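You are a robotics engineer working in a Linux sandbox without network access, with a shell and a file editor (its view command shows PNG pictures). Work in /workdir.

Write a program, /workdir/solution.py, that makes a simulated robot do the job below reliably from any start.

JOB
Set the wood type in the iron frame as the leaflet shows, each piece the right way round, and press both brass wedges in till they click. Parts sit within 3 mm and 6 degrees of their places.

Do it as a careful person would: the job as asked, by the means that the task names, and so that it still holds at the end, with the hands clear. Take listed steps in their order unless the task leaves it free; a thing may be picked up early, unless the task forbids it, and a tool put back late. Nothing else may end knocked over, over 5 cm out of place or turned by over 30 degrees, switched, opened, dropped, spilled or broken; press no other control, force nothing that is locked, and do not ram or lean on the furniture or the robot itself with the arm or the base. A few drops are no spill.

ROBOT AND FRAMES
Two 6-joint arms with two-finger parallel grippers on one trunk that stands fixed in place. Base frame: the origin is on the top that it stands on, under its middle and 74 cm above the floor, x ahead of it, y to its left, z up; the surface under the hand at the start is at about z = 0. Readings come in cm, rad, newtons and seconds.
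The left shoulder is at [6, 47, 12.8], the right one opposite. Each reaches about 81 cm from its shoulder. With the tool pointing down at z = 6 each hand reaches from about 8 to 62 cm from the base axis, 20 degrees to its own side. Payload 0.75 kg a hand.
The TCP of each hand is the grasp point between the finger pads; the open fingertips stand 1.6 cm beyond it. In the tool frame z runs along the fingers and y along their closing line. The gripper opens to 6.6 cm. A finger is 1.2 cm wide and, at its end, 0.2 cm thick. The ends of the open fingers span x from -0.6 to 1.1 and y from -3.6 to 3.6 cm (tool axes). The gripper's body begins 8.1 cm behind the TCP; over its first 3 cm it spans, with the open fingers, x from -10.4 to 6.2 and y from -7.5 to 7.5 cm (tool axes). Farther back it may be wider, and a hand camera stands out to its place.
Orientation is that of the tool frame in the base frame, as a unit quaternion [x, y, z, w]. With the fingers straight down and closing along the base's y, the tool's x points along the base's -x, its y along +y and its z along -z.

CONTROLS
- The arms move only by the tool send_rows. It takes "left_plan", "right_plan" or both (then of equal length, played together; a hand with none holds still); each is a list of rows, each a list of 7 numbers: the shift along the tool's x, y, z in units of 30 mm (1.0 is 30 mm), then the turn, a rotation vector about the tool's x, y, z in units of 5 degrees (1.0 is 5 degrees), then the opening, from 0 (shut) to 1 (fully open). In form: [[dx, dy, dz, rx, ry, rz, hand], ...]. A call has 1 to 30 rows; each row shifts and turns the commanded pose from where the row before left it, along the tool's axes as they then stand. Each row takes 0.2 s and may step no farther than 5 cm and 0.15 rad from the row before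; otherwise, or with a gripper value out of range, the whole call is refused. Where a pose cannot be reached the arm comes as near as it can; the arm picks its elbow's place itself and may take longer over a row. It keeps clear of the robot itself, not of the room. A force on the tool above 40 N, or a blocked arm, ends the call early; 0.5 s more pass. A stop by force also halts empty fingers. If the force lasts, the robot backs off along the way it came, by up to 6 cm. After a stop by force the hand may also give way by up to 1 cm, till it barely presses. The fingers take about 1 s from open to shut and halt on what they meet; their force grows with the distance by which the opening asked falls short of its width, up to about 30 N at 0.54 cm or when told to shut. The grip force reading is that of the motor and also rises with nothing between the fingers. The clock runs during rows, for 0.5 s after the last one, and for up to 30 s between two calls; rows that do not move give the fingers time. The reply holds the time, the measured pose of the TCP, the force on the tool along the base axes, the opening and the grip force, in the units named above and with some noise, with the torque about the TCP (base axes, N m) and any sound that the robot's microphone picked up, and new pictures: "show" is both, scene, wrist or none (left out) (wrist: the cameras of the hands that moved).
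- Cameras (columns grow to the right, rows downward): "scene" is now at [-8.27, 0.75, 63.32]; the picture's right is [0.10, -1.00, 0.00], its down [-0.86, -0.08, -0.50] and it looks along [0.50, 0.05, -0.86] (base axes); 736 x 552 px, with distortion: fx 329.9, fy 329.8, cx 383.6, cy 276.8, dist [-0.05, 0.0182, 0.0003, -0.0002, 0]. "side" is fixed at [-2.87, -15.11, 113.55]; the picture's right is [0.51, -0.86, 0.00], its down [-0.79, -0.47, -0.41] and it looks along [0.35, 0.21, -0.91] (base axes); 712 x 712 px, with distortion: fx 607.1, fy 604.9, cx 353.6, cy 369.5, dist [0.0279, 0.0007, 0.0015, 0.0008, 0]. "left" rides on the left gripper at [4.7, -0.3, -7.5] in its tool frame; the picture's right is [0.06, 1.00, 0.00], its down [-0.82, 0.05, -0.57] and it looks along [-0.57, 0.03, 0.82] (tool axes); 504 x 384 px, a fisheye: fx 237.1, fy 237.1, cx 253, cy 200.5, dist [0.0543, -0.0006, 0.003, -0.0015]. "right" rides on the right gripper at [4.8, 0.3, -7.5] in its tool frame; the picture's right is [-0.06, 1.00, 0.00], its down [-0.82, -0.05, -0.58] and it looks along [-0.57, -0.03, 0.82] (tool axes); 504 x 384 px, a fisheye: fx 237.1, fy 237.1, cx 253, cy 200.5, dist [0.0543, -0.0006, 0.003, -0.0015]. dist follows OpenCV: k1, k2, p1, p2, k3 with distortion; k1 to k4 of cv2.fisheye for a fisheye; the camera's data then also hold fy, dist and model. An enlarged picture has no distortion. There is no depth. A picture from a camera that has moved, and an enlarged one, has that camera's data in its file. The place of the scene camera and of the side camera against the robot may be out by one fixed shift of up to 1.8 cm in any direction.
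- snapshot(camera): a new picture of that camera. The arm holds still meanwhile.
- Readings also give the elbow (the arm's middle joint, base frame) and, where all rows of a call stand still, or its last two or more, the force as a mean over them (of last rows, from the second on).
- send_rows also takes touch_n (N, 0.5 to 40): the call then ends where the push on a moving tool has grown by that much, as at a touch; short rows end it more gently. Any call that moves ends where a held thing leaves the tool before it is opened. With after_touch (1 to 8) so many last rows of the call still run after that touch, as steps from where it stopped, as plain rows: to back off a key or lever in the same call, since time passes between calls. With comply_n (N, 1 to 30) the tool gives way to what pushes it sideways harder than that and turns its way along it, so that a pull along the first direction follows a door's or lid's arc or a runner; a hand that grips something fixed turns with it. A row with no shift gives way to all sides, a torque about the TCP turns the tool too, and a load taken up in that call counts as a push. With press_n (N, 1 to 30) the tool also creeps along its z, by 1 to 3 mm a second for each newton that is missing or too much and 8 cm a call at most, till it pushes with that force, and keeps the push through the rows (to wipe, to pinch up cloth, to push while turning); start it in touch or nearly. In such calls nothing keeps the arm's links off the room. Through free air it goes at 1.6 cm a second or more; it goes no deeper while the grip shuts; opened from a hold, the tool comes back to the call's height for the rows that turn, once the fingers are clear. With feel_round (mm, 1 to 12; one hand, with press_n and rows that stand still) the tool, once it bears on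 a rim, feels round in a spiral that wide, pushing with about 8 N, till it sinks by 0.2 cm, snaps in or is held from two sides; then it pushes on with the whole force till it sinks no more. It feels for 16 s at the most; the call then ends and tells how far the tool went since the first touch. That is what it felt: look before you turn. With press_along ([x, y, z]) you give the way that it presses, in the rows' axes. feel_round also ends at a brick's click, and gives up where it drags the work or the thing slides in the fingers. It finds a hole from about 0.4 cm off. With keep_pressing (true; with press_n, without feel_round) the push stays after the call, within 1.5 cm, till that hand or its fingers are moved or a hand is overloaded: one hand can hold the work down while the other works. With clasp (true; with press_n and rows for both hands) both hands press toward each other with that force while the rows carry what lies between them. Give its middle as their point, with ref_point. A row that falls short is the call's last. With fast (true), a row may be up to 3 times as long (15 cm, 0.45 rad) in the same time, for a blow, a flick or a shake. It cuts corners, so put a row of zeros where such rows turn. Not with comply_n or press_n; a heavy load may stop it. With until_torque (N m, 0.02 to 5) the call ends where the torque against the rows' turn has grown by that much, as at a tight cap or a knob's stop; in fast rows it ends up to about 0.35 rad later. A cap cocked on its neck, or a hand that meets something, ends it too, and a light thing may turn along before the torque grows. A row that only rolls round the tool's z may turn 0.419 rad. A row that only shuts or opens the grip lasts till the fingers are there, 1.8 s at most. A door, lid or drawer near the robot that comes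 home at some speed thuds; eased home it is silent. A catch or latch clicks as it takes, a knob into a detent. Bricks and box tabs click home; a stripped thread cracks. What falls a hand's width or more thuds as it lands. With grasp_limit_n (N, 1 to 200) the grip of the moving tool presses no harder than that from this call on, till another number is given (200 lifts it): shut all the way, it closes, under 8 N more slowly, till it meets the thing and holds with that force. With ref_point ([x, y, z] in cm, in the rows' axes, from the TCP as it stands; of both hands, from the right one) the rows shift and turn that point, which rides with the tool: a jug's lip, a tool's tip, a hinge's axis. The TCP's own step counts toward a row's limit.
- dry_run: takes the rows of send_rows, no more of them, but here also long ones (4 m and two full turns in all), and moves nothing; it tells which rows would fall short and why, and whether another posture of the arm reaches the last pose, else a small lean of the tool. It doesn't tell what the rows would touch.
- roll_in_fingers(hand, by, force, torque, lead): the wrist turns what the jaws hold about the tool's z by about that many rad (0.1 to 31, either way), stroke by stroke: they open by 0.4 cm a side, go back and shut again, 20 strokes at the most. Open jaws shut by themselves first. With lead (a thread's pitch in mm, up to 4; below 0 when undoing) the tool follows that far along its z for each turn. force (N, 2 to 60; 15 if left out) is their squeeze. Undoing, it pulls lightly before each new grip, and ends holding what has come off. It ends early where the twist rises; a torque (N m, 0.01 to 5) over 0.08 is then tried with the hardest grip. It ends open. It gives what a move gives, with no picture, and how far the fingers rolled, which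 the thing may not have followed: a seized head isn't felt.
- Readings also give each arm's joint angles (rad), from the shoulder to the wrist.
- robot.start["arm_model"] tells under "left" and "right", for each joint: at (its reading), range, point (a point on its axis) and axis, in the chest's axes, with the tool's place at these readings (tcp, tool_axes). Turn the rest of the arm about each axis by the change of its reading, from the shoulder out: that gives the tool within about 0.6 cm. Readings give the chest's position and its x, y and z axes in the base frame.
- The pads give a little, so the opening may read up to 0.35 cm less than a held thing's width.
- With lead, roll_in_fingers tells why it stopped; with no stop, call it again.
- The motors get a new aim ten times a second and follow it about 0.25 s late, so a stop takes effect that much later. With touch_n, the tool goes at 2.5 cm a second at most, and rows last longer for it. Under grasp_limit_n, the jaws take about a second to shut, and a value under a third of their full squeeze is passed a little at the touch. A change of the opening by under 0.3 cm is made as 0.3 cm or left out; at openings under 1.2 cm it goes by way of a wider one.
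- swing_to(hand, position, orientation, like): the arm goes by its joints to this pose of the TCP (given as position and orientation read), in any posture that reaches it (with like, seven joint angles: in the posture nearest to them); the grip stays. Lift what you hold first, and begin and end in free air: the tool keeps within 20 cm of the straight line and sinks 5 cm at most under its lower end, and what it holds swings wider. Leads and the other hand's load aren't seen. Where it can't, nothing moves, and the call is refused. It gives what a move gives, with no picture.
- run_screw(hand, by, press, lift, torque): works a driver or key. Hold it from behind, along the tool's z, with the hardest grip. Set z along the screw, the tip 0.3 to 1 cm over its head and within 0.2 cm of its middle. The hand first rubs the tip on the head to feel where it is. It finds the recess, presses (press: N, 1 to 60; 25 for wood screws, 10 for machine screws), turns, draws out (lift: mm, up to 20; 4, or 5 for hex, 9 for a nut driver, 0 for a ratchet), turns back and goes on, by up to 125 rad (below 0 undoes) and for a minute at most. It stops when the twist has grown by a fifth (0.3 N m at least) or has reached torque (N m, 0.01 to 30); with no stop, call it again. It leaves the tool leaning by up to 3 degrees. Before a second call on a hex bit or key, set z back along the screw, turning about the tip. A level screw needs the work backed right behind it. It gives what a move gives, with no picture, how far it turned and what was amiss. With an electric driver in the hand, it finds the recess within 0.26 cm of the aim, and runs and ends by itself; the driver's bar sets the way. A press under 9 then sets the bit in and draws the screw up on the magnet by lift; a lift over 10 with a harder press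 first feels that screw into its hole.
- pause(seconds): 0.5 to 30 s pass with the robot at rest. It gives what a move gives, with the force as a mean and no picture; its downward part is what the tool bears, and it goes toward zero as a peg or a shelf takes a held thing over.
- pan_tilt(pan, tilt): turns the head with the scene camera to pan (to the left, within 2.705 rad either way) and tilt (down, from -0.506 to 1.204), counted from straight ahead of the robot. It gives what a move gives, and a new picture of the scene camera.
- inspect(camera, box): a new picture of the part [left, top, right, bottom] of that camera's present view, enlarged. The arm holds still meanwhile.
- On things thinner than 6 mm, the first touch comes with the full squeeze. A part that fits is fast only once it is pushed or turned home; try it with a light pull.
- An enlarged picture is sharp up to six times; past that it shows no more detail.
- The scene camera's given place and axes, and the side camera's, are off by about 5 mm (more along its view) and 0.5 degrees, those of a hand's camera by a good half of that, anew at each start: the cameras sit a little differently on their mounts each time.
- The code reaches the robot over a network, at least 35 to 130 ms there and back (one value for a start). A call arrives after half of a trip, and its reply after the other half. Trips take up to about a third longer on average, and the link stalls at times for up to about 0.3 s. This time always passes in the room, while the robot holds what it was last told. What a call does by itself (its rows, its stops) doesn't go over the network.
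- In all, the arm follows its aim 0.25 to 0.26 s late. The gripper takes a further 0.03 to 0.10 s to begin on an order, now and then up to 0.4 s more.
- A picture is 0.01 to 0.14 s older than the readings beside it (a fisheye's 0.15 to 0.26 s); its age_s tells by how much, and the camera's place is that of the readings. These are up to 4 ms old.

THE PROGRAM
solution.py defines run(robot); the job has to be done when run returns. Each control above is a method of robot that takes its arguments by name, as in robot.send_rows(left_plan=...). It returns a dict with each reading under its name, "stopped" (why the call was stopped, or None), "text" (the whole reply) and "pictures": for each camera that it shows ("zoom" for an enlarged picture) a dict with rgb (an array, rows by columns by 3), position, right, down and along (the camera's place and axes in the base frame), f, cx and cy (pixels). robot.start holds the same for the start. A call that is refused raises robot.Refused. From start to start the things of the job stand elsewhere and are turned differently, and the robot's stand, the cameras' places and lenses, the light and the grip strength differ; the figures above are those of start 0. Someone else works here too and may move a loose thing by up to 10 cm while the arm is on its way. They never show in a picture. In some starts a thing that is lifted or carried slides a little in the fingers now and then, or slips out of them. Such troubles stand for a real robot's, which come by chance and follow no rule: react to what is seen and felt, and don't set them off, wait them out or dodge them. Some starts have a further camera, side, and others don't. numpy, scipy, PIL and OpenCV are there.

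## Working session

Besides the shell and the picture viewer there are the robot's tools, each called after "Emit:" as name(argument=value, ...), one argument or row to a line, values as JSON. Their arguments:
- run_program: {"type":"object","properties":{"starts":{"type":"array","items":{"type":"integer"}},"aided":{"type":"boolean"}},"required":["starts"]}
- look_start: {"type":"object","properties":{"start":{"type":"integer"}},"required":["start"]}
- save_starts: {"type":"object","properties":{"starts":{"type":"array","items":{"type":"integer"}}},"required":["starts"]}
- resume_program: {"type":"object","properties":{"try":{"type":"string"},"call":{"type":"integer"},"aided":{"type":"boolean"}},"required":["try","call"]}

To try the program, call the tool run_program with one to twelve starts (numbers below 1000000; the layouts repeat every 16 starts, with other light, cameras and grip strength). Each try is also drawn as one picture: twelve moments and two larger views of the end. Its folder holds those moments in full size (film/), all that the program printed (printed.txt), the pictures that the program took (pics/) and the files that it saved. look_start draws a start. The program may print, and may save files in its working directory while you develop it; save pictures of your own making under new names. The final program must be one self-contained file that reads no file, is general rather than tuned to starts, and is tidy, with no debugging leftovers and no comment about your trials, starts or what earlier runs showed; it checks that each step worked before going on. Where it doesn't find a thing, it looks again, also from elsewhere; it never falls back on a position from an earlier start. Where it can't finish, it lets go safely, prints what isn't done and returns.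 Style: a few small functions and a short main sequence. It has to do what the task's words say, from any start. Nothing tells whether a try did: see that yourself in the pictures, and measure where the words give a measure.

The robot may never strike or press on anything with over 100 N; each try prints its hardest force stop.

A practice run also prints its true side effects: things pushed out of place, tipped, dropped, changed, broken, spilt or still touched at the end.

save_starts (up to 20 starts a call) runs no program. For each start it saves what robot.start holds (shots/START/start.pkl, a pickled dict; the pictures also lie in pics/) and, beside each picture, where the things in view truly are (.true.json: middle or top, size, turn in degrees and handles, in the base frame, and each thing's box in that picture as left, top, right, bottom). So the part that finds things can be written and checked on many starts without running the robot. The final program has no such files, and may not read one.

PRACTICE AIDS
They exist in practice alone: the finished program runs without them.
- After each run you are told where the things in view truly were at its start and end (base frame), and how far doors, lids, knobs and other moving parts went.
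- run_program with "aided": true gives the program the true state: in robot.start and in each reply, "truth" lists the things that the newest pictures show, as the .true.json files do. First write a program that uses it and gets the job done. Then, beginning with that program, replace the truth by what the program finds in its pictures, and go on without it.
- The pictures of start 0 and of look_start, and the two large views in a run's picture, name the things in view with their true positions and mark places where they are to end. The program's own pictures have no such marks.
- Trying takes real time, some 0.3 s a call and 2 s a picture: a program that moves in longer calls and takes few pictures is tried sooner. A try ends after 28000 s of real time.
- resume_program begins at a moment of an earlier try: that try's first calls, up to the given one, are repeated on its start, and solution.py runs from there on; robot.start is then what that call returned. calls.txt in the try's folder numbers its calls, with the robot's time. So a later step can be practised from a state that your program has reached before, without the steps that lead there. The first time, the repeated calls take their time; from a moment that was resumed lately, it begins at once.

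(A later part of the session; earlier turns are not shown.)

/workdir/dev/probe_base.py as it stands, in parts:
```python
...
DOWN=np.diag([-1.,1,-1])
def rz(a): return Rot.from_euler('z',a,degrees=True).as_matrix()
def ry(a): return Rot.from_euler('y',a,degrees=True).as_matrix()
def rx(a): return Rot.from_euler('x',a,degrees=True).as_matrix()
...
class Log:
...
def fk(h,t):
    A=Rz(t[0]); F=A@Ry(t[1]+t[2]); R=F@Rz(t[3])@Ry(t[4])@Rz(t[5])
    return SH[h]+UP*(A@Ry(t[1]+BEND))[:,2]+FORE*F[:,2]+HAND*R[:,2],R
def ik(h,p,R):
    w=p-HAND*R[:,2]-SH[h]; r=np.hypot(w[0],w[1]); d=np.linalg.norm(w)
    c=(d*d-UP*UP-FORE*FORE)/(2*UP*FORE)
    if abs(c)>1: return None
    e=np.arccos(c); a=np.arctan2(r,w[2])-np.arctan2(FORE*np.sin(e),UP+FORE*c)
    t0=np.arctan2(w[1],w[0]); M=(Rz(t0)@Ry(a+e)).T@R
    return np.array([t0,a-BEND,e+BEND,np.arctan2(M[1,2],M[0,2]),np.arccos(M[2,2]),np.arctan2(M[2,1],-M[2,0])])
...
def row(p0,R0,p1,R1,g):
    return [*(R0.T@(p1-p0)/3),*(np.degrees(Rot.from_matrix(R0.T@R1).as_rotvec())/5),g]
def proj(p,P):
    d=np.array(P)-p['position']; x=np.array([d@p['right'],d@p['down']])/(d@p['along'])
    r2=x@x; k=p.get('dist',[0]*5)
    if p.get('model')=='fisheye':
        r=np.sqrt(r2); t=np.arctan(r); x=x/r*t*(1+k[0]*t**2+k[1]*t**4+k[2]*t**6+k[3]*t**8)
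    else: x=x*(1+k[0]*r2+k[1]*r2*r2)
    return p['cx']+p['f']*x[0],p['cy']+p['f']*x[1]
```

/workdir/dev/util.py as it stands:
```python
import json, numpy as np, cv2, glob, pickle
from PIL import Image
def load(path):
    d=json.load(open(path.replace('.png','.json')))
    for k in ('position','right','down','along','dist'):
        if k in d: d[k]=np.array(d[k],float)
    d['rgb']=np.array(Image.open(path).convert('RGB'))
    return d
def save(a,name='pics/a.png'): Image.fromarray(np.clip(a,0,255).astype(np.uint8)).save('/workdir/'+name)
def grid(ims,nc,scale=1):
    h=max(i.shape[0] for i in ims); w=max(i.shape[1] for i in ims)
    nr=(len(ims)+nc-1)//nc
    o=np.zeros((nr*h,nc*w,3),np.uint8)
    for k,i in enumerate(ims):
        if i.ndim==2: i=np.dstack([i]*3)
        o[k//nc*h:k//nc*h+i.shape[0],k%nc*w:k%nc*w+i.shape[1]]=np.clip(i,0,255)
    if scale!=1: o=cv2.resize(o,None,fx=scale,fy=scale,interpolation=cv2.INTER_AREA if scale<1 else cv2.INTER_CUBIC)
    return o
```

View /workdir/pics/a.png

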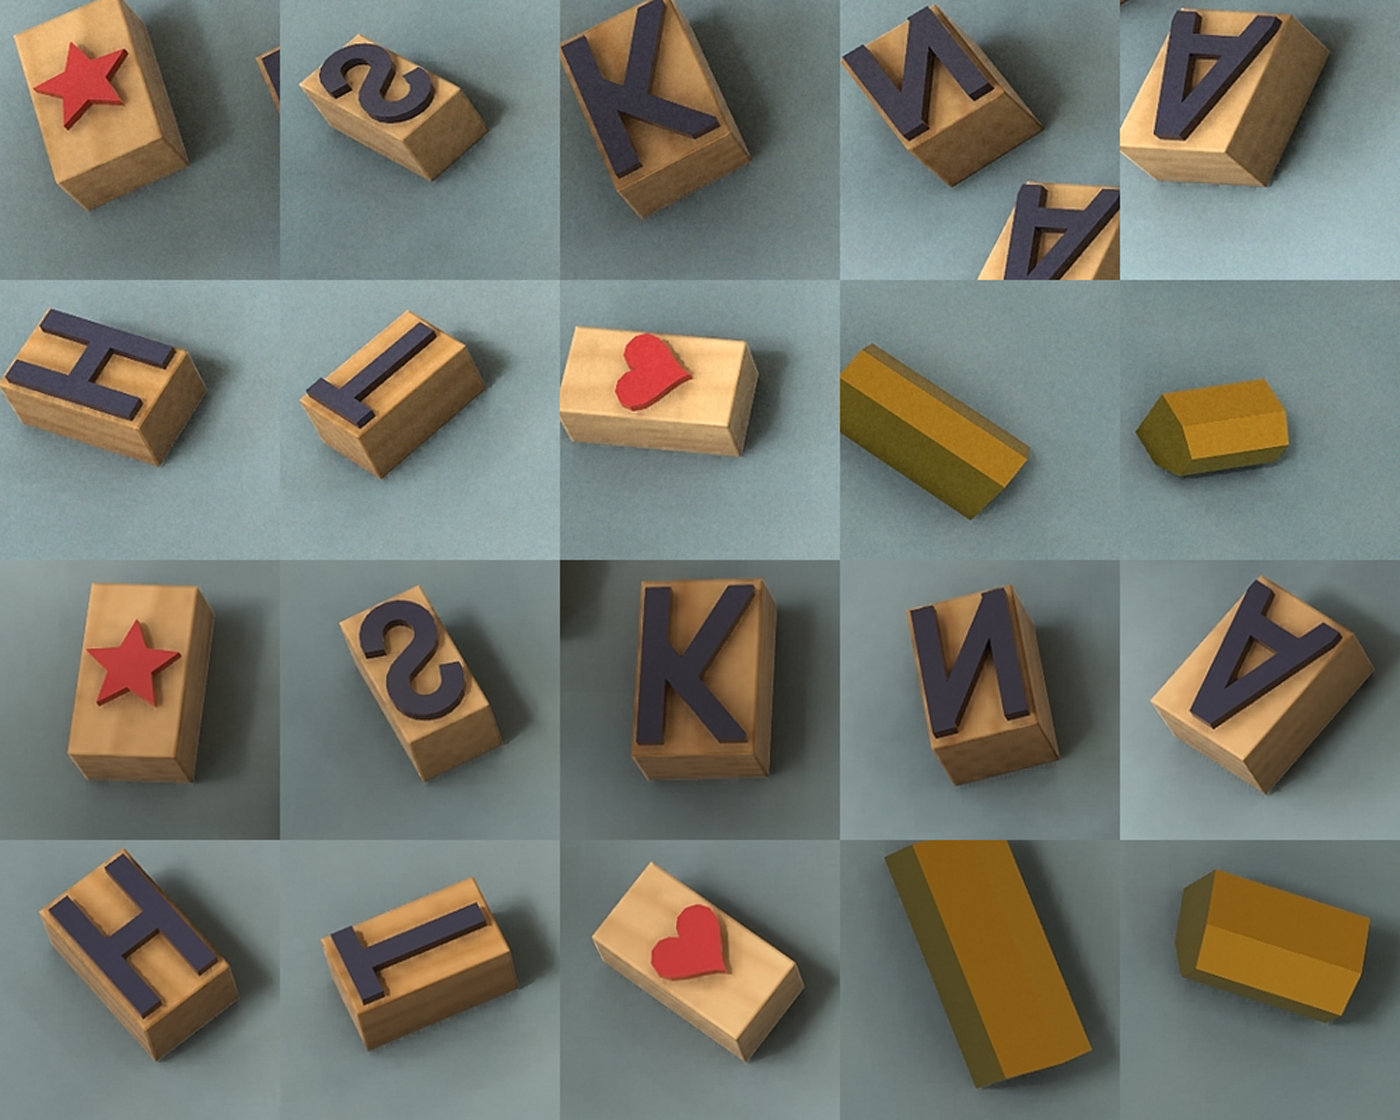

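```bash
mkdir -p /workdir/src && cd /workdir && cat > src/a_geometry.py <<'E'
# ---------------------------------------------------------------- poses and solids

def rot(axis, angle):
    return Rotation.from_euler(axis, angle).as_matrix()


def pose(position=(0, 0, 0), turn=np.eye(3)):
    T = np.eye(4)
    T[:3, :3], T[:3, 3] = turn, position
    return T


def flat(x, y, z, yaw=0.0):
    return pose((x, y, z), rot('z', yaw))


def inv(T):
    return pose(-T[:3, :3].T @ T[:3, 3], T[:3, :3].T)


def apply(T, points):
    return np.asarray(points, float) @ T[:3, :3].T + T[:3, 3]


def twist(v):
    """The pose of a shift (cm) and a rotation vector (rad)."""
    return pose(v[:3], Rotation.from_rotvec(v[3:]).as_matrix())


def untwist(T):
    return np.r_[T[:3, 3], Rotation.from_matrix(T[:3, :3]).as_rotvec()]


def yaw_of(T):
    return np.arctan2(T[1, 0], T[0, 0])


def wrap(angle, period=2 * np.pi):
    return (angle + period / 2) % period - period / 2


def unit(v):
    return v / np.maximum(np.linalg.norm(v, axis=-1, keepdims=True), 1e-9)


class Solid:
    """A convex solid of one material: its corners, face planes and edges."""

    def __init__(self, corners, material):
        self.corners, self.material = np.array(corners, float), material
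        planes = np.unique(ConvexHull(self.corners).equations.round(6), axis=0)
        self.normals, self.offsets = planes[:, :3], planes[:, 3]
        on = np.abs(self.corners @ self.normals.T + self.offsets) < 1e-4
        self.edges = [(self.corners[i], self.corners[j]) for i, j in combinations(range(len(on)), 2)
                      if (on[i] & on[j]).sum() >= 2]

    def hit(self, origin, rays):
        """How far each ray goes till it enters (inf if it misses), and through which face."""
        speed = rays @ self.normals.T
        t = -(self.normals @ origin + self.offsets) / np.where(np.abs(speed) < 1e-12, 1e-12, speed)
        entries = np.where(speed < 0, t, -np.inf)
        enter, leave = entries.max(1), np.where(speed >= 0, t, np.inf).min(1)
        return np.where((enter < leave) & (enter > 0), enter, np.inf), entries.argmax(1)


def prism(outline, z0, z1, material):
    return Solid([(x, y, z) for z in (z0, z1) for x, y in outline], material)


def box(x0, x1, y0, y1, z0, z1, material):
    return prism([(x0, y0), (x1, y0), (x1, y1), (x0, y1)], z0, z1, material)


class Shape:
    """A rigid thing made of convex solids, with points spread along their edges."""

    def __init__(self, solids, spacing=0.25):
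        self.solids = solids
        self.corners = np.vstack([s.corners for s in solids])
        points, tangents = [], []
        for a, b in (edge for s in solids for edge in s.edges):
            n = int(round(np.linalg.norm(b - a) / spacing))
            points += [a + (b - a) * (i + 0.5) / n for i in range(n)]
            tangents += [unit(b - a)] * n
        self.points, self.tangents = np.array(points), np.array(tangents)
        self.middle = (self.corners.min(0) + self.corners.max(0)) / 2
        self.radius = np.linalg.norm(self.corners - self.middle, axis=1).max()


def cast(bodies, rays):
    """For unit rays from the origin: depth, material and face normal of the first (shape, pose) hit."""
    depth, material, normal = np.full(len(rays), np.inf), np.full(len(rays), TABLE), np.zeros((len(rays), 3))
    for shape, T in bodies:
        middle = apply(T, shape.middle)
        near = np.flatnonzero(middle @ middle - (rays @ middle) ** 2 <= shape.radius ** 2)
        origin, local = inv(T)[:3, 3], rays[near] @ T[:3, :3]
        for solid in shape.solids if len(near) else ():
            t, face = solid.hit(origin, local)
            first = t < depth[near]
            k = near[first]
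            depth[k], material[k], normal[k] = t[first], solid.material, solid.normals[face[first]] @ T[:3, :3].T
    return depth, material, normal
E
cat > src/0_head.py <<'E'
from itertools import combinations, product

import cv2
import numpy as np
from scipy.optimize import least_squares
from scipy.spatial import ConvexHull
from scipy.spatial.transform import Rotation

TABLE, STONE, IRON, WOOD, DARK_WOOD, BLUE_INK, RED_INK, BRASS, UNKNOWN = range(9)
COLOURS = np.array([(105, 135, 148), (190, 185, 178), (58, 58, 60), (175, 135, 85), (100, 66, 46),
                    (52, 50, 75), (190, 52, 55), (150, 110, 25), (45, 45, 45)], float)
E
cat > src/b_vision.py <<'E'
# ---------------------------------------------------------------- pictures and edge fits

def tone(rgb):
    """Colours on a scale on which a colour cast or a shadow only adds a constant."""
    return np.log(np.asarray(rgb, np.float32) + 12)


class View:
    """A picture with its lens; `pose` is the camera's place as the robot reports it."""

    def __init__(self, picture):
        self.rgb = picture['rgb']
        self.tones = cv2.GaussianBlur(tone(self.rgb), (0, 0), 0.7)
        axes = np.column_stack([picture['right'], picture['down'], picture['along']])
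        self.pose = pose(picture['position'], Rotation.from_matrix(axes).as_matrix())
        self.focal = np.array([picture['f'], picture.get('fy', picture['f'])])
        self.centre = np.array([picture['cx'], picture['cy']]) + PIXEL_ORIGIN
        self.fisheye = picture.get('model') == 'fisheye'
        self.dist = np.array(picture.get('dist', np.zeros(5)), float)
        self.size = np.array(self.rgb.shape[1::-1])

    def project(self, points):
        """Pixels of points given in the camera's axes."""
        xy, z, k = points[..., :2], points[..., 2:], self.dist
        if self.fisheye:
            a = np.minimum(np.arctan2(np.linalg.norm(xy, axis=-1, keepdims=True), z), 1.7)
            xy = unit(xy) * a * np.polyval([k[3], k[2], k[1], k[0], 1], a * a)
        else:
            xy = xy / np.maximum(z, 1e-3)
            r2 = (xy * xy).sum(-1, keepdims=True)
            p = np.array([k[3], k[2]])
            xy = xy * (np.polyval([k[4], k[1], k[0], 1], np.minimum(r2, 4)) + 2 * (xy @ p)[..., None]) + r2 * p
        return xy * self.focal + self.centre

    def rays(self, pixels):
        """Unit rays, in the camera's axes, through pixels."""
        K = np.array([[self.focal[0], 0, self.centre[0]], [0, self.focal[1], self.centre[1]], [0, 0, 1]])
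        undistort = cv2.fisheye.undistortPoints if self.fisheye else cv2.undistortPoints
        xy = undistort(np.array(pixels, float).reshape(-1, 1, 2), K, self.dist).reshape(-1, 2)
        return unit(np.c_[xy, np.ones(len(xy))])

    def shows(self, pixels, margin=3):
        inside = ((pixels > margin) & (pixels < self.size - 1 - margin)).all(-1)
        if self.fisheye:
            inside &= np.linalg.norm((pixels - self.centre) / self.focal, axis=-1) < FISHEYE_RIM
        return inside

    def sample(self, pixels, image=None):
        """The tones at a 2-d array of pixels."""
        pixels = np.clip(pixels, -1e4, 1e4).astype(np.float32)
        return cv2.remap(self.tones if image is None else image, pixels[..., 0], pixels[..., 1],
                         cv2.INTER_LINEAR, borderMode=cv2.BORDER_REPLICATE)


class Edges:
    """The edge points of a shape at pose T (camera axes) that a view should show, with the colour step at each."""

    def __init__(self, view, shape, T, others=(), gap=2.0, creases=False):
        bodies = [(shape, T), *others]
        points = apply(T, shape.points)
        pixels = view.project(points)
        along = view.project(points + 0.01 * shape.tangents @ T[:3, :3].T) - pixels
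        keep = np.flatnonzero(view.shows(pixels) & (points[:, 2] > 0.5))
        distance = np.linalg.norm(points[keep], axis=1)
        keep = keep[cast(bodies, unit(points[keep]))[0] > distance - 0.02]
        rays = unit(points[keep])
        across = unit(np.cross(rays, shape.tangents[keep] @ T[:3, :3].T)) * gap / view.focal[0]
        normals = unit(along[keep] @ np.array([[0, 1], [-1, 0]]))
        normals *= np.sign(((view.project(rays + across) - pixels[keep]) * normals).sum(1))[:, None]
        (_, before, face0), (_, after, face1) = cast(bodies, unit(rays - across)), cast(bodies, unit(rays + across))
        crease = (before == after) & ((face0 * face1).sum(1) < 0.97) & (before != TABLE) & creases
        good = ((before != after) | crease) & (before != UNKNOWN) & (after != UNKNOWN)
        step = tone(COLOURS)[after] - tone(COLOURS)[before]
        step = np.where(crease[:, None], 1.0, step - 0.5 * step.mean(1, keepdims=True))
        self.view, self.points, self.pixels = view, shape.points[keep[good]], pixels[keep[good]]
        self.normals, self.steps, self.creases = normals[good], unit(step[good]), crease[good]

    def slopes(self, reach, pixels=None):
        """The slope of the expected colour step at each whole pixel along each point's normal."""
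        pixels = self.pixels if pixels is None else pixels
        line = pixels[:, None] + np.arange(-reach - 1, reach + 2)[:, None] * self.normals[:, None]
        side = (self.normals @ np.array([[0, 1], [-1, 0]]))[:, None]
        tones = sum(self.view.sample(line + k * side) for k in (-1.2, 0, 1.2)) / 3
        slope = np.einsum('nkc,nc->nk', tones[:, 2:] - tones[:, :-2], self.steps) / 2
        return np.where(self.creases[:, None], np.abs(slope), slope)

    def find(self, reach):
        """The offset of the likeliest edge within reach of each point, and how much to trust it."""
        slope = self.slopes(reach + 1)
        left, mid, right = slope[:, :-2], slope[:, 1:-1], slope[:, 2:]
        offsets = np.arange(-reach, reach + 1)
        merit = np.where((mid >= left) & (mid > right), mid, 0) / (1 + (offsets / reach) ** 2)
        n, k = np.arange(len(merit)), merit.argmax(1)
        bend = np.minimum(left[n, k] - 2 * mid[n, k] + right[n, k], -1e-9)
        fraction = np.clip(0.5 * (left[n, k] - right[n, k]) / bend, -0.5, 0.5)
        return offsets[k] + fraction, np.clip((merit[n, k] - 0.012) / 0.04, 0, 1)
E
cat > dev/lib.py <<'E'
import glob,os
PIXEL_ORIGIN=0.0
FISHEYE_RIM=1.15
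for _f in sorted(glob.glob('/workdir/src/*.py')): exec(compile(open(_f).read(),_f,'exec'))
from util import *
def draw(view,edges,img=None,found=None,scale=1):
    img=cv2.resize(view.rgb,None,fx=scale,fy=scale,interpolation=cv2.INTER_CUBIC) if img is None else img
    for i,p in enumerate(edges.pixels):
        c=(255,0,255) if edges.creases[i] else (0,255,0)
        q=((p+.5)*scale-.5)
        cv2.circle(img,tuple((q*16).astype(int)),12,c,-1,cv2.LINE_AA,4)
    return img
E
cat > dev/geo1.py <<'E'
from lib import *
run='/workdir/runs/004_start0/'
log=pickle.load(open(run+'log.pkl','rb'))
truth=log[0][2]['truth'][:13]
fs=sorted(glob.glob(run+'pics/*zoom.png'))
V=[View(load(f)) for f in fs]
g0=dict(iw=21.7,id=10.4,wl=1.7,wf=1.7,wr=2.8,wn=2.8,hf=1.6,hp=1.8,n0=-2.6,n1=2.6,nd=1.05,r0=-2.0,r1=1.6,rd=1.05,pl=2,pr=2,pf=2,pn=2,hb=2.15)
def frame(g):
    a,b=g['iw']/2,g['id']/2; h=g['hf']; L,R,F,N=-a-g['wl'],a+g['wr'],b+g['wf'],-b-g['wn']
    return Shape([box(L,R,b,F,0,h,IRON),box(L,-a,N,F,0,h,IRON),box(L,R,N,-b-g['nd'],0,h,IRON),box(a+g['rd'],R,N,F,0,h,IRON),
      box(L,g['n0'],N,-b,0,h,IRON),box(g['n1'],R,N,-b,0,h,IRON),box(a,R,N,g['r0'],0,h,IRON),box(a,R,g['r1'],F,0,h,IRON),
      box(L-g['pl'],R+g['pr'],N-g['pn'],F+g['pf'],-g['hp'],0,STONE)],0.4)
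if __name__=='__main__':
    F=flat(36,6.1,1.8,np.radians(-91))
    ims=[]
    for v in (V[13],V[27]):
        e=Edges(v,frame(g0),inv(v.pose)@F); ims.append(draw(v,e))
    save(grid(ims,2))
E
cd dev && python geo1.py
```

```text
(no output)
```

View /workdir/pics/a.png

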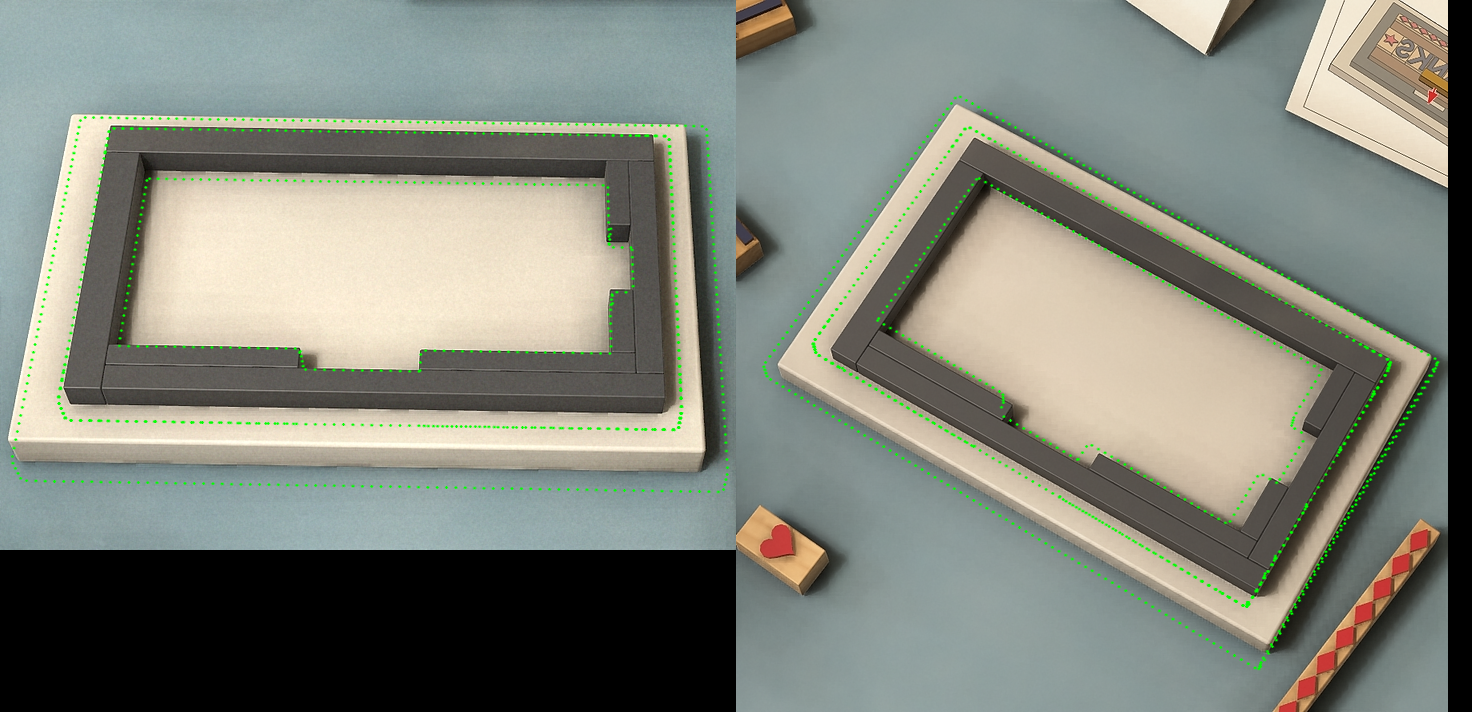

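```bash
cd /workdir && sed -i 's/        self.view, self.points, self.pixels = view, shape.points\[keep\[good\]\], pixels\[keep\[good\]\]/        self.index = keep[good]\n&/' src/b_vision.py && cat > dev/bundle.py <<'E'
from lib import *
def bundle(g,free,build,prior,reaches,verbose=True,creases=lambda i:False):
    """build(g)->list of (view,shape,T,others); prior(g)->residual vector"""
    for reach in reaches:
        items=build(g); obs=[]
        for i,(v,s,T,o) in enumerate(items):
            e=Edges(v,s,T,o,creases=creases(i)); off,w=e.find(reach)
            obs.append((e.index,e.normals,e.pixels+off[:,None]*e.normals,w))
        def res(g):
            return np.concatenate([((v.project(apply(T,s.points[i]))-t)*n).sum(1) for (v,s,T,o),(i,n,t,w) in zip(build(g),obs)])
        r=res(g); W=np.concatenate([o[3] for o in obs]); p=prior(g)
        J=[];Jp=[]
        for k in free:
            h=dict(g); h[k]+=1e-5
            J.append((res(h)-r)/1e-5); Jp.append((prior(h)-p)/1e-5)
        J=np.array(J).T;Jp=np.array(Jp).T; d=np.zeros(len(free))
        for it in range(12):
            rr=r+J@d; c=max(0.5,reach*(1-it/8)/2); w=W/(1+(rr/c)**2)**2 *1.0
            A=J.T@(J*w[:,None])+Jp.T@Jp+1e-6*np.eye(len(free)); d=-np.linalg.solve(A,J.T@(w*r)+Jp.T@p)
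        for k,x in zip(free,d): g[k]+=x
        if verbose: print(reach,len(r),'med',np.median(np.abs(rr[W>0.5])).round(3),'inl',(np.abs(rr)<1).mean().round(2))
    return g
E
cat > dev/geo2.py <<'E'
from geo1 import *
from bundle import bundle
from functools import lru_cache
g=dict(g0); g.update(wr=2.1,wn=2.1,wl=1.6,wf=1.6,id=10.6)
g.update(Fx=36,Fy=6.1,Fa=np.radians(-91))
for c in 'sd':
    for k in range(6): g[c+str(k)]=0.
use=list(range(8))+[8,9,10]
for i in use:
    t=truth[i]; g[f'x{i}'],g[f'y{i}'],g[f'a{i}']=t['centre'][0],t['centre'][1],np.radians(t['yaw'])
    g[f'w{i}'],g[f'l{i}']=t['size'][:2]
g['hs']=1.4
@lru_cache(None)
def blk(w,l,h,m): return Shape([box(-w/2,w/2,-l/2,l/2,0,h,m)],0.15 if w<5 else 0.3)
@lru_cache(None)
def fr(vals): return frame(dict(zip(g0,vals)))
def cam(g,v,c): return inv(v.pose@twist(np.array([g[c+str(k)] for k in range(6)])))
def build(g):
    out=[]
    for c,o in (('s',0),('d',14)):
        for i in use:
            v=V[o+i]; s=blk(g[f'w{i}'],g[f'l{i}'],g['hb'] if i<9 else g['hs'],WOOD if i<9 else DARK_WOOD)
            out.append((v,s,cam(g,v,c)@flat(g[f'x{i}'],g[f'y{i}'],0,g[f'a{i}']),()))
        v=V[o+13]; out.append((v,fr(tuple(g[k] for k in g0)),cam(g,v,c)@flat(g['Fx'],g['Fy'],g['hp'],g['Fa']),()))
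    return out
def prior(g):
    r=[]
    for i in use:
        t=truth[i]; r+=[(g[f'x{i}']-t['centre'][0])/.03,(g[f'y{i}']-t['centre'][1])/.03,(g[f'a{i}']-np.radians(t['yaw']))/.005,(g[f'w{i}']-t['size'][0])/.03,(g[f'l{i}']-t['size'][1])/.03]
    return np.array(r)*1.0
if __name__=='__main__':
    cams=[c+str(k) for c in 'sd' for k in range(6)]
    bundle(g,cams+['Fx','Fy','Fa'],build,prior,[30,20,12])
    bundle(g,list(g),build,prior,[10,6,4,3,3])
    print({k:round(float(v),3) for k,v in g.items()})
    pickle.dump(g,open('geo2.pkl','wb'))
    it=build(g)
    save(grid([draw(it[k][0],Edges(*it[k]),scale=2) for k in (11,)],1))
E
cd dev && time python geo2.py
```

```text
30 4596 med 2.223 inl 0.28
20 4678 med 1.171 inl 0.45
12 4671 med 1.047 inl 0.48
10 4668 med 0.223 inl 0.82
6 4693 med 0.186 inl 0.83
4 4673 med 0.159 inl 0.86
3 4678 med 0.146 inl 0.86
3 4678 med 0.146 inl 0.86
{'iw': 21.071, 'id': 10.512, 'wl': 2.017, 'wf': 1.585, 'wr': 2.313, 'wn': 2.22, 'hf': 1.334, 'hp': 1.914, 'n0': -2.807, 'n1': 2.33, 'nd': 1.029, 'r0': -1.974, 'r1': 1.55, 'rd': 1.025, 'pl': 2.346, 'pr': 1.662, 'pf': 1.785, 'pn': 1.757, 'hb': 1.984, 'Fx': 35.352, 'Fy': 4.816, 'Fa': -1.571, 's0': 0.727, 's1': 0.451, 's2': -0.054, 's3': -0.003, 's4': 0.006, 's5': -0.016, 'd0': 0.526, 'd1': -0.036, 'd2': 0.298, 'd3': -0.006, 'd4': -0.004, 'd5': 0.002, 'x0': 16.199, 'y0': 28.272, 'a0': -1.07, 'w0': 2.497, 'l0': 4.194, 'x1': 43.115, 'y1': 44.905, 'a1': 2.634, 'w1': 2.312, 'l1': 4.19, 'x2': 15.934, 'y2': 22.092, 'a2': 2.133, 'w2': 2.809, 'l2': 4.191, 'x3': 31.807, 'y3': 52.802, 'a3': -0.749, 'w3': 2.719, 'l3': 4.177, 'x4': 26.286, 'y4': 47.206, 'a4': 1.521, 'w4': 2.987, 'l4': 4.196, 'x5': 30.931, 'y5': 26.84, 'a5': 2.824, 'w5': 2.591, 'l5': 4.178, 'x6': 42.875, 'y6': 32.62, 'a6': 0.982, 'w6': 2.376, 'l6':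 4.197, 'x7': 17.981, 'y7': 14.191, 'a7': -0.083, 'w7': 2.202, 'l7': 4.188, 'x8': 25.082, 'y8': -12.326, 'a8': -0.142, 'w8': 21.39, 'l8': 1.257, 'x9': 35.316, 'y9': -32.702, 'a9': -2.748, 'w9': 21.376, 'l9': 2.106, 'x10': 35.773, 'y10': -22.5, 'a10': -0.028, 'w10': 21.387, 'l10': 2.168, 'hs': 1.27}
real	0m4.530s
user	0m5.062s
sys	0m0.254s
```

View /workdir/pics/a.png

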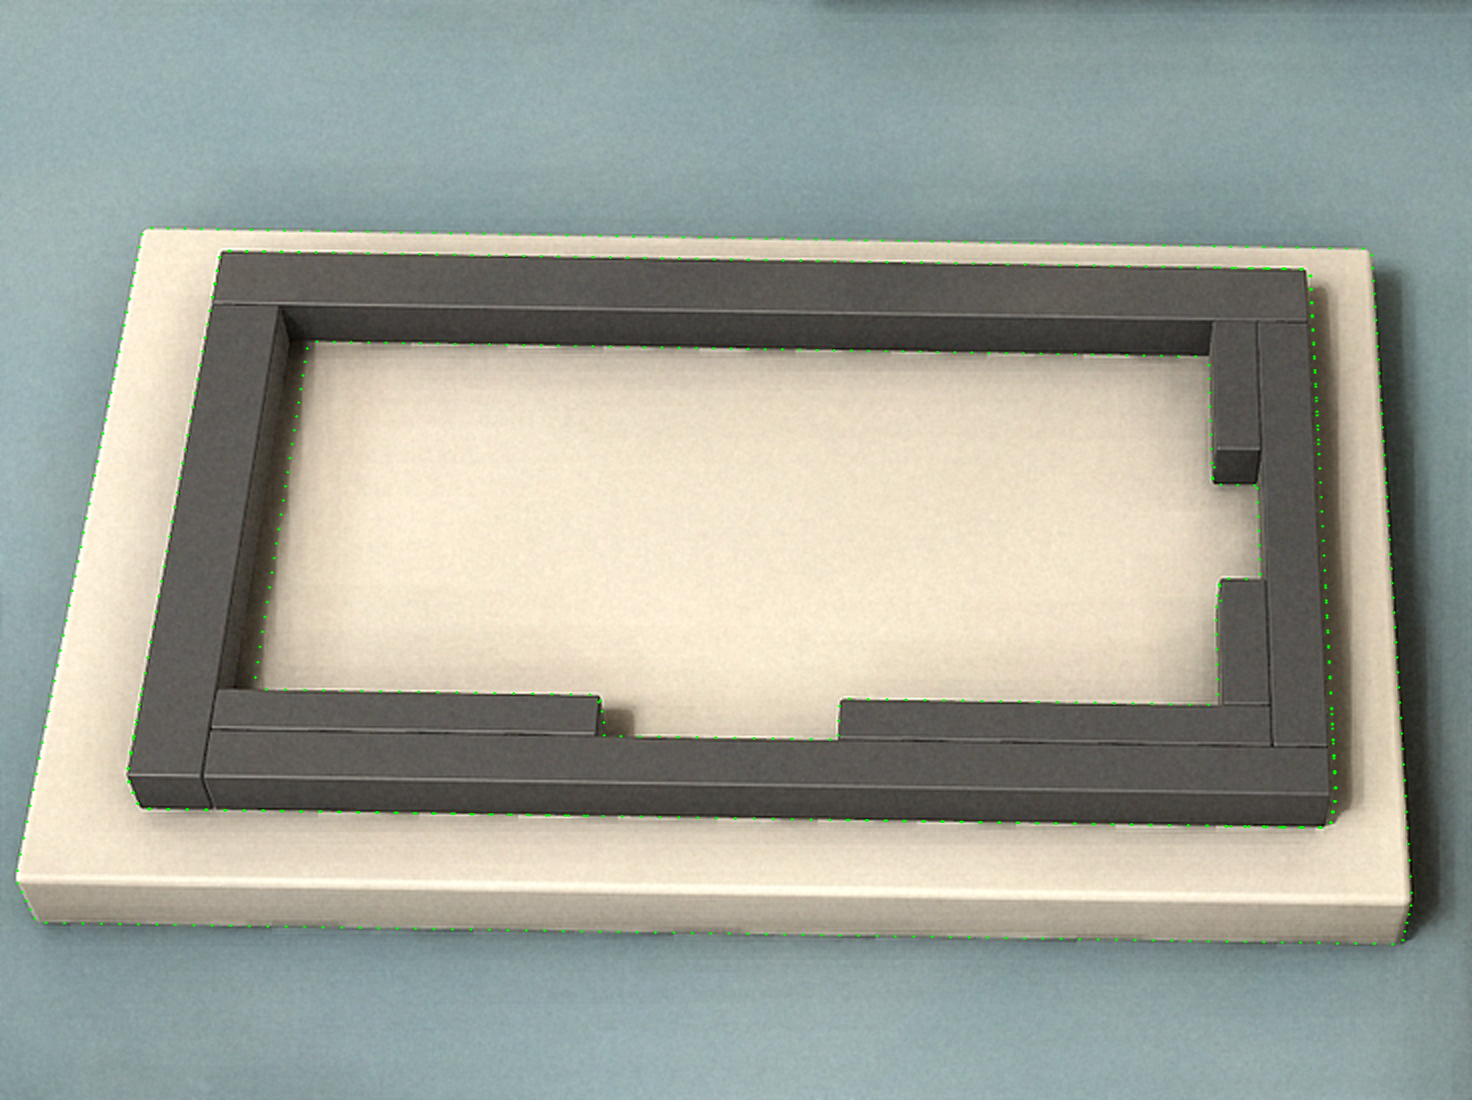

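```bash
cd /workdir && python - <<'E'
s=open('src/b_vision.py').read()
s=s.replace("""        slope = self.slopes(reach + 1)
        left, mid, right = slope[:, :-2], slope[:, 1:-1], slope[:, 2:]
""","""        slope = self.slopes(reach + 4)
        soft = np.maximum(slope[:, :-6] + slope[:, 6:], 0) / 2  # a shadow's edge slopes as much beside its middle
        slope = slope[:, 3:-3]
        left, mid, right = slope[:, :-2], slope[:, 1:-1], slope[:, 2:]
""").replace("np.where((mid >= left) & (mid > right), mid, 0)","np.where((mid >= left) & (mid > right), mid - soft[:, 1:-1], 0)")
open('src/b_vision.py','w').write(s)
s=open('dev/geo2.py').read()
s=s.replace("bundle(g,list(g),build,prior,[10,6,4,3,3])","g.update(iw=21.7,wl=1.65,wr=2.1,hf=1.4,pl=2,pr=2);bundle(g,cams+['Fx','Fy','Fa','n0','n1'],build,prior,[10,6]);bundle(g,list(g),build,prior,[6,4,3,3,2,2],creases=lambda i:True)")
s=s.replace("Edges(*it[k])","Edges(*it[k],creases=True)")
open('dev/geo2.py','w').write(s)
E
cd dev; python geo2.py
```

```text
30 4596 med 1.937 inl 0.29
20 4681 med 1.161 inl 0.43
12 4668 med 1.041 inl 0.47
10 4724 med 0.96 inl 0.49
6 4722 med 0.938 inl 0.49
6 6600 med 0.198 inl 0.78
4 6519 med 0.162 inl 0.81
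3 6519 med 0.154 inl 0.82
3 6519 med 0.153 inl 0.82
2 6519 med 0.147 inl 0.83
2 6519 med 0.148 inl 0.83
{'iw': 21.567, 'id': 10.494, 'wl': 1.533, 'wf': 1.589, 'wr': 2.222, 'wn': 2.225, 'hf': 1.4, 'hp': 1.8, 'n0': -2.591, 'n1': 2.574, 'nd': 1.029, 'r0': -1.969, 'r1': 1.545, 'rd': 1.027, 'pl': 2.365, 'pr': 1.758, 'pf': 1.819, 'pn': 1.8, 'hb': 1.943, 'Fx': 35.374, 'Fy': 5.059, 'Fa': -1.57, 's0': 0.715, 's1': 0.275, 's2': -0.048, 's3': -0.005, 's4': 0.006, 's5': -0.016, 'd0': 0.741, 'd1': -0.401, 'd2': 0.325, 'd3': -0.009, 'd4': -0.005, 'd5': 0.002, 'x0': 16.207, 'y0': 28.29, 'a0': -1.072, 'w0': 2.494, 'l0': 4.212, 'x1': 43.093, 'y1': 44.885, 'a1': 2.634, 'w1': 2.313, 'l1': 4.216, 'x2': 15.936, 'y2': 22.116, 'a2': 2.13, 'w2': 2.785, 'l2': 4.215, 'x3': 31.8, 'y3': 52.801, 'a3': -0.749, 'w3': 2.714, 'l3': 4.205, 'x4': 26.285, 'y4': 47.221, 'a4': 1.52, 'w4': 3.002, 'l4': 4.206, 'x5': 30.939, 'y5': 26.832, 'a5': 2.826, 'w5': 2.615, 'l5': 4.201, 'x6': 42.862, 'y6': 32.604, 'a6': 0.982, 'w6': 2.403, 'l6': 4.191, 'x7': 17.997, 'y7': 14.196, 'a7': -0.082, 'w7': 2.219, 'l7': 4.203, 'x8': 25.093, 'y8': -12.334, 'a8': -0.142, 'w8': 21.39, 'l8': 1.261, 'x9': 35.311, 'y9': -32.707, 'a9': -2.746, 'w9': 21.365, 'l9': 2.098, 'x10': 35.779, 'y10': -22.505, 'a10': -0.028, 'w10': 21.372, 'l10': 2.169, 'hs': 1.281}
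```

View /workdir/pics/a.png

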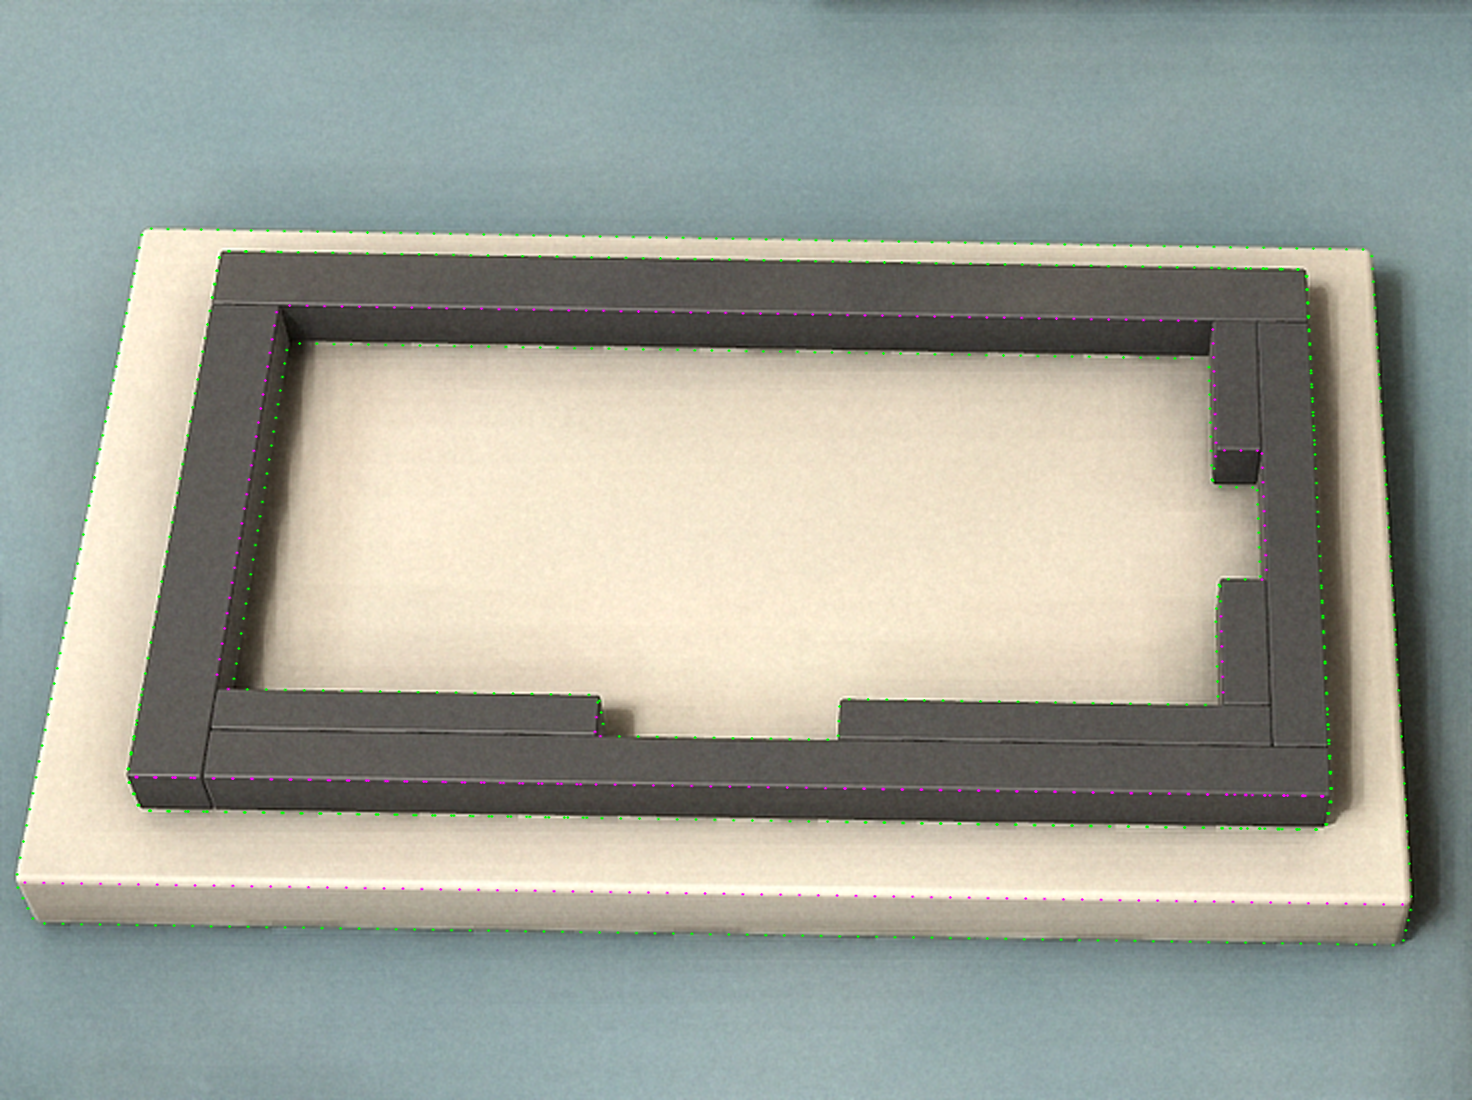

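```bash
cd /workdir && sed -i 's/,STONE)\],0.4)/,STONE)],0.37)/' dev/geo1.py && (cd dev; python geo2.py | tail -1 | cut -c1-520) && cat >> dev/probe_base.py <<'E'

class Mover:
    def __init__(s,L,h):
        s.L=L;s.h=h;s.g=1; p,R=L.pose(h)
        L.swing_to(hand=h,position=list(p),orientation=list(Rot.from_matrix(R).as_quat())); s.t=ik(h,p,R)
    def go(s,p,R,g=None,tag=None,look=True,**kw):
        if g is not None: s.g=g
        t=ik(s.h,np.array(p,float),R)
        if t is None or abs(t[5])>3.0 or t[4]>2.15 or t[1]>1.2: print('skip',p); return False
        pa,Ra=fk(s.h,s.t)
        n=int(max(2,np.abs(t-s.t).max()/0.08,np.linalg.norm(pa-p)/2.5))+1
        P=[fk(s.h,s.t+(t-s.t)*i/n) for i in range(n+1)]
        rows=[row(*P[i],*P[i+1],s.g) for i in range(n)]+[[0]*6+[s.g]]*(6 if g is not None else 1)
        for i in range(0,len(rows),30):
            r=s.L.send_rows(**{s.h+'_plan':rows[i:i+30]},show='none',**kw)
            if r['stopped']: print('STOP',r['stopped'])
        s.t=t
        if look: r=s.L.snapshot(camera=s.h,tag=dict(tag=tag,cmd=t))
        return r
E
cat dev/probe_base.py > solution.py; cat >> solution.py <<'E'
def run(robot):
    L=Log(robot)
    truth=robot.start['truth']
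    M={h:Mover(L,h) for h in ('left','right')}
    park={'left':[15,62,30],'right':[15,-62,30]}
    for h in M: M[h].go(park[h],DOWN,look=False)
    p=L.pan_tilt(pan=0,tilt=1.0)['pictures']['scene']
    rng=np.random.default_rng(1)
    for h,sg in (('left',1),('right',-1)):
        m=M[h]
        for k in range(26):
            P=np.array([rng.uniform(22,40),5+sg*rng.uniform(3,28),rng.uniform(12,22)])
            d=np.array([35,5])-P[:2]
            yaw=np.degrees(np.arctan2(d[1],d[0]))+rng.uniform(-50,50)
            if np.linalg.norm(d)<10: yaw=rng.uniform(-180,180)
            R=rz(yaw)@DOWN@ry(rng.uniform(-15,15))@rx(rng.uniform(-8,8))
            m.go(P,R,tag='frame')
        y=sg*-90
        m.go([35.4,5+sg*2,14],rz(y)@DOWN,tag='frame')
        for g in (1,0.75,0.5,0.25,0):
            m.go([35.4,5+sg*2,8],rz(y)@DOWN,g=g,tag='finger')
            L.inspect(camera=h,box=[150,100,360,260],tag='finger')
        m.go([35.4,5+sg*2,14],rz(y)@DOWN,g=1,tag='frame')
        for t in (truth[:8] if h=='left' else truth[8:13]):
            c=np.array(t['centre'])
            for dy in ((0,) if h=='left' else (0,60,150,240)):
                for y in (t['yaw']+dy,t['yaw']+dy+180):
                    R=rz(y)@DOWN; P=np.r_[c[:2],10]-2*R[:,0]
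                    r=m.go(P,R,tag=t['name'])
                    if r:
                        u,v=proj(r['pictures'][h],c)
                        v=max(v,65)
                        L.inspect(camera=h,box=[int(u-65),int(v-65),int(u+65),int(v+65)],tag=t['name']); break
                if 'wedge' not in t['name']: break
        m.go(park[h],DOWN,look=False)
    L.save()
E
```

```text
{'iw': 21.555, 'id': 10.491, 'wl': 1.532, 'wf': 1.598, 'wr': 2.224, 'wn': 2.229, 'hf': 1.317, 'hp': 1.917, 'n0': -2.583, 'n1': 2.572, 'nd': 1.03, 'r0': -1.966, 'r1': 1.545, 'rd': 1.026, 'pl': 2.34, 'pr': 1.745, 'pf': 1.773, 'pn': 1.763, 'hb': 1.941, 'Fx': 35.35, 'Fy': 5.057, 'Fa': -1.57, 's0': 0.709, 's1': 0.394, 's2': -0.042, 's3': -0.003, 's4': 0.006, 's5': -0.016, 'd0': 0.61, 'd1': -0.212, 'd2': 0.321, 'd3': -0.008, 'd4': -0.004, 'd5': 0.002, 'x0': 16.202, 'y0': 28.28, 'a0': -1.071, 'w0': 2.494, 'l0': 4.211, 'x1
```

Emit:
run_program(
  starts=[0,16],
  aided=true,
)

```text
start 0: the program ran to its end; ended at 364 s after 210 calls; force stops 0; side effects: none; picture: runs/005_start0/film.png
truly, at the start (base frame, cm): star type block middle [16.2, 28.3, 1.2], turned -61.0 degrees; letter s type block middle [43.1, 44.9, 1.2], turned 151.0 degrees; letter k type block middle [15.9, 22.1, 1.2], turned 122.0 degrees; letter n type block middle [31.8, 52.8, 1.2], turned -43.0 degrees; letter a type block middle [26.3, 47.2, 1.2], turned 87.0 degrees; letter h type block middle [30.9, 26.8, 1.2], turned 162.0 degrees; letter t type block middle [42.9, 32.6, 1.2], turned 56.0 degrees; heart type block middle [18.0, 14.2, 1.2], turned -5.0 degrees; diamond border strip middle [25.1, -12.3, 1.2], turned -8.0 degrees; spacing stick middle [35.3, -32.7, 0.7], turned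 -157.0 degrees; spacing stick middle [35.8, -22.5, 0.7], turned -2.0 degrees; long brass wedge middle [31.8, -44.2, 0.9], turned -135.0 degrees; short brass wedge middle [44.9, -46.5, 0.9], turned -168.0 degrees; type layout card middle [64.9, 26.4, 10.7], turned -98.0 degrees; leaflet middle [63.8, -16.6, 13.3], turned -88.0 degrees
truly, at the end (base frame, cm): star type block middle [16.2, 28.3, 1.2], turned -61.0 degrees; letter s type block middle [43.1, 44.9, 1.2], turned 151.0 degrees; letter k type block middle [15.9, 22.1, 1.2], turned 122.0 degrees; letter n type block middle [31.8, 52.8, 1.2], turned -43.0 degrees; letter a type block middle [26.3, 47.2, 1.2], turned 87.0 degrees; letter h type block middle [30.9, 26.8, 1.2], turned 162.0 degrees; letter t type block middle [42.9, 32.6, 1.2], turned 56.0 degrees; heart type block middle [18.0, 14.2, 1.2], turned -5.0 degrees; diamond border strip middle [25.1, -12.3, 1.2], turned -8.0 degrees; spacing stick middle [35.3, -32.7, 0.7], turned -157.0 degrees; spacing stick middle [35.8, -22.5, 0.7], turned -2.0 degrees; long brass wedge middle [31.8, -44.2, 0.9], turned -135.0 degrees; short brass wedge middle [44.9, -46.5, 0.9], turned -168.0 degrees
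skip [35.4, 3, 14]
skip [35.4, 3, 14]
skip [ 33.45899029 -33.48146226  10.        ]

start 16: the program ran to its end; ended at 368 s after 210 calls; force stops 0; side effects: none; picture: runs/005_start16/film.png
truly, at the start (base frame, cm): star type block middle [16.2, 28.2, 1.2], turned -61.0 degrees; letter s type block middle [43.1, 44.9, 1.2], turned 151.0 degrees; letter k type block middle [15.9, 22.1, 1.2], turned 122.0 degrees; letter n type block middle [31.8, 52.8, 1.2], turned -43.0 degrees; letter a type block middle [26.3, 47.2, 1.2], turned 87.0 degrees; letter h type block middle [30.9, 26.8, 1.2], turned 162.0 degrees; letter t type block middle [42.9, 32.6, 1.2], turned 56.0 degrees; heart type block middle [18.0, 14.1, 1.2], turned -5.0 degrees; diamond border strip middle [25.1, -12.3, 1.2], turned -8.0 degrees; spacing stick middle [35.3, -32.7, 0.7], turned -157.0 degrees; spacing stick middle [35.7, -22.5, 0.7], turned -2.0 degrees; long brass wedge middle [31.8, -44.2, 0.9], turned -135.0 degrees; short brass wedge middle [44.9, -46.5, 0.9], turned -168.0 degrees; leaflet middle [63.8, -16.6, 13.3], turned -88.0 degrees
truly, at the end (base frame, cm): star type block middle [16.2, 28.2, 1.2], turned -61.0 degrees; letter s type block middle [43.1, 44.9, 1.2], turned 151.0 degrees; letter k type block middle [15.9, 22.1, 1.2], turned 122.0 degrees; letter n type block middle [31.8, 52.8, 1.2], turned -43.0 degrees; letter a type block middle [26.3, 47.2, 1.2], turned 87.0 degrees; letter h type block middle [30.9, 26.8, 1.2], turned 162.0 degrees; letter t type block middle [42.9, 32.6, 1.2], turned 56.0 degrees; heart type block middle [18.0, 14.1, 1.2], turned -5.0 degrees; diamond border strip middle [25.1, -12.3, 1.2],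 turned -8.0 degrees; spacing stick middle [35.3, -32.7, 0.7], turned -157.0 degrees; spacing stick middle [35.7, -22.5, 0.7], turned -2.0 degrees; long brass wedge middle [31.8, -44.2, 0.9], turned -135.0 degrees; short brass wedge middle [47.6, -40.9, 0.9], turned -173.0 degrees
skip [35.4, 3, 14]
skip [35.4, 3, 14]
skip [ 33.45899029 -33.48146226  10.        ]
```

```bash
cd /workdir; grep -c . runs/005_start0/printed.txt; cat >> dev/util.py <<'E'
def load_run(run):
    """list of (name,kw,reply) with rgb filled in"""
    log=pickle.load(open(run+'/log.pkl','rb'))
    fs={}
    for f in sorted(glob.glob(run+'/pics/*.png')): fs.setdefault(f.split('_')[-1][:-4],[]).append(f)
    for n,kw,d in log:
        for c,p in d['pictures'].items():
            f=fs[c].pop(0); p['file']=f; p['rgb']=np.array(Image.open(f).convert('RGB'))
    return log
E
cd dev; python - <<'E'
from util import *
log=load_run('/workdir/runs/005_start0')
ims=[d['pictures']['zoom']['rgb'] for n,kw,d in log if n=='inspect' and kw['tag']!='finger']
print(len(ims))
save(grid(ims[:8]+ims[10:],5,0.6))
ims=[d['pictures']['zoom']['rgb'] for n,kw,d in log if n=='inspect' and kw['tag']=='finger']
print([ (d['left_width'],d['right_width']) for n,kw,d in log if n=='snapshot' and kw['tag']['tag']=='finger'])
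save(grid(ims[:5],3,1),'pics/b.png')
E
```

```text
3
19Traceback (most recent call last):
  File "<stdin>", line 7, in <module>
KeyError: 'left_width'
```

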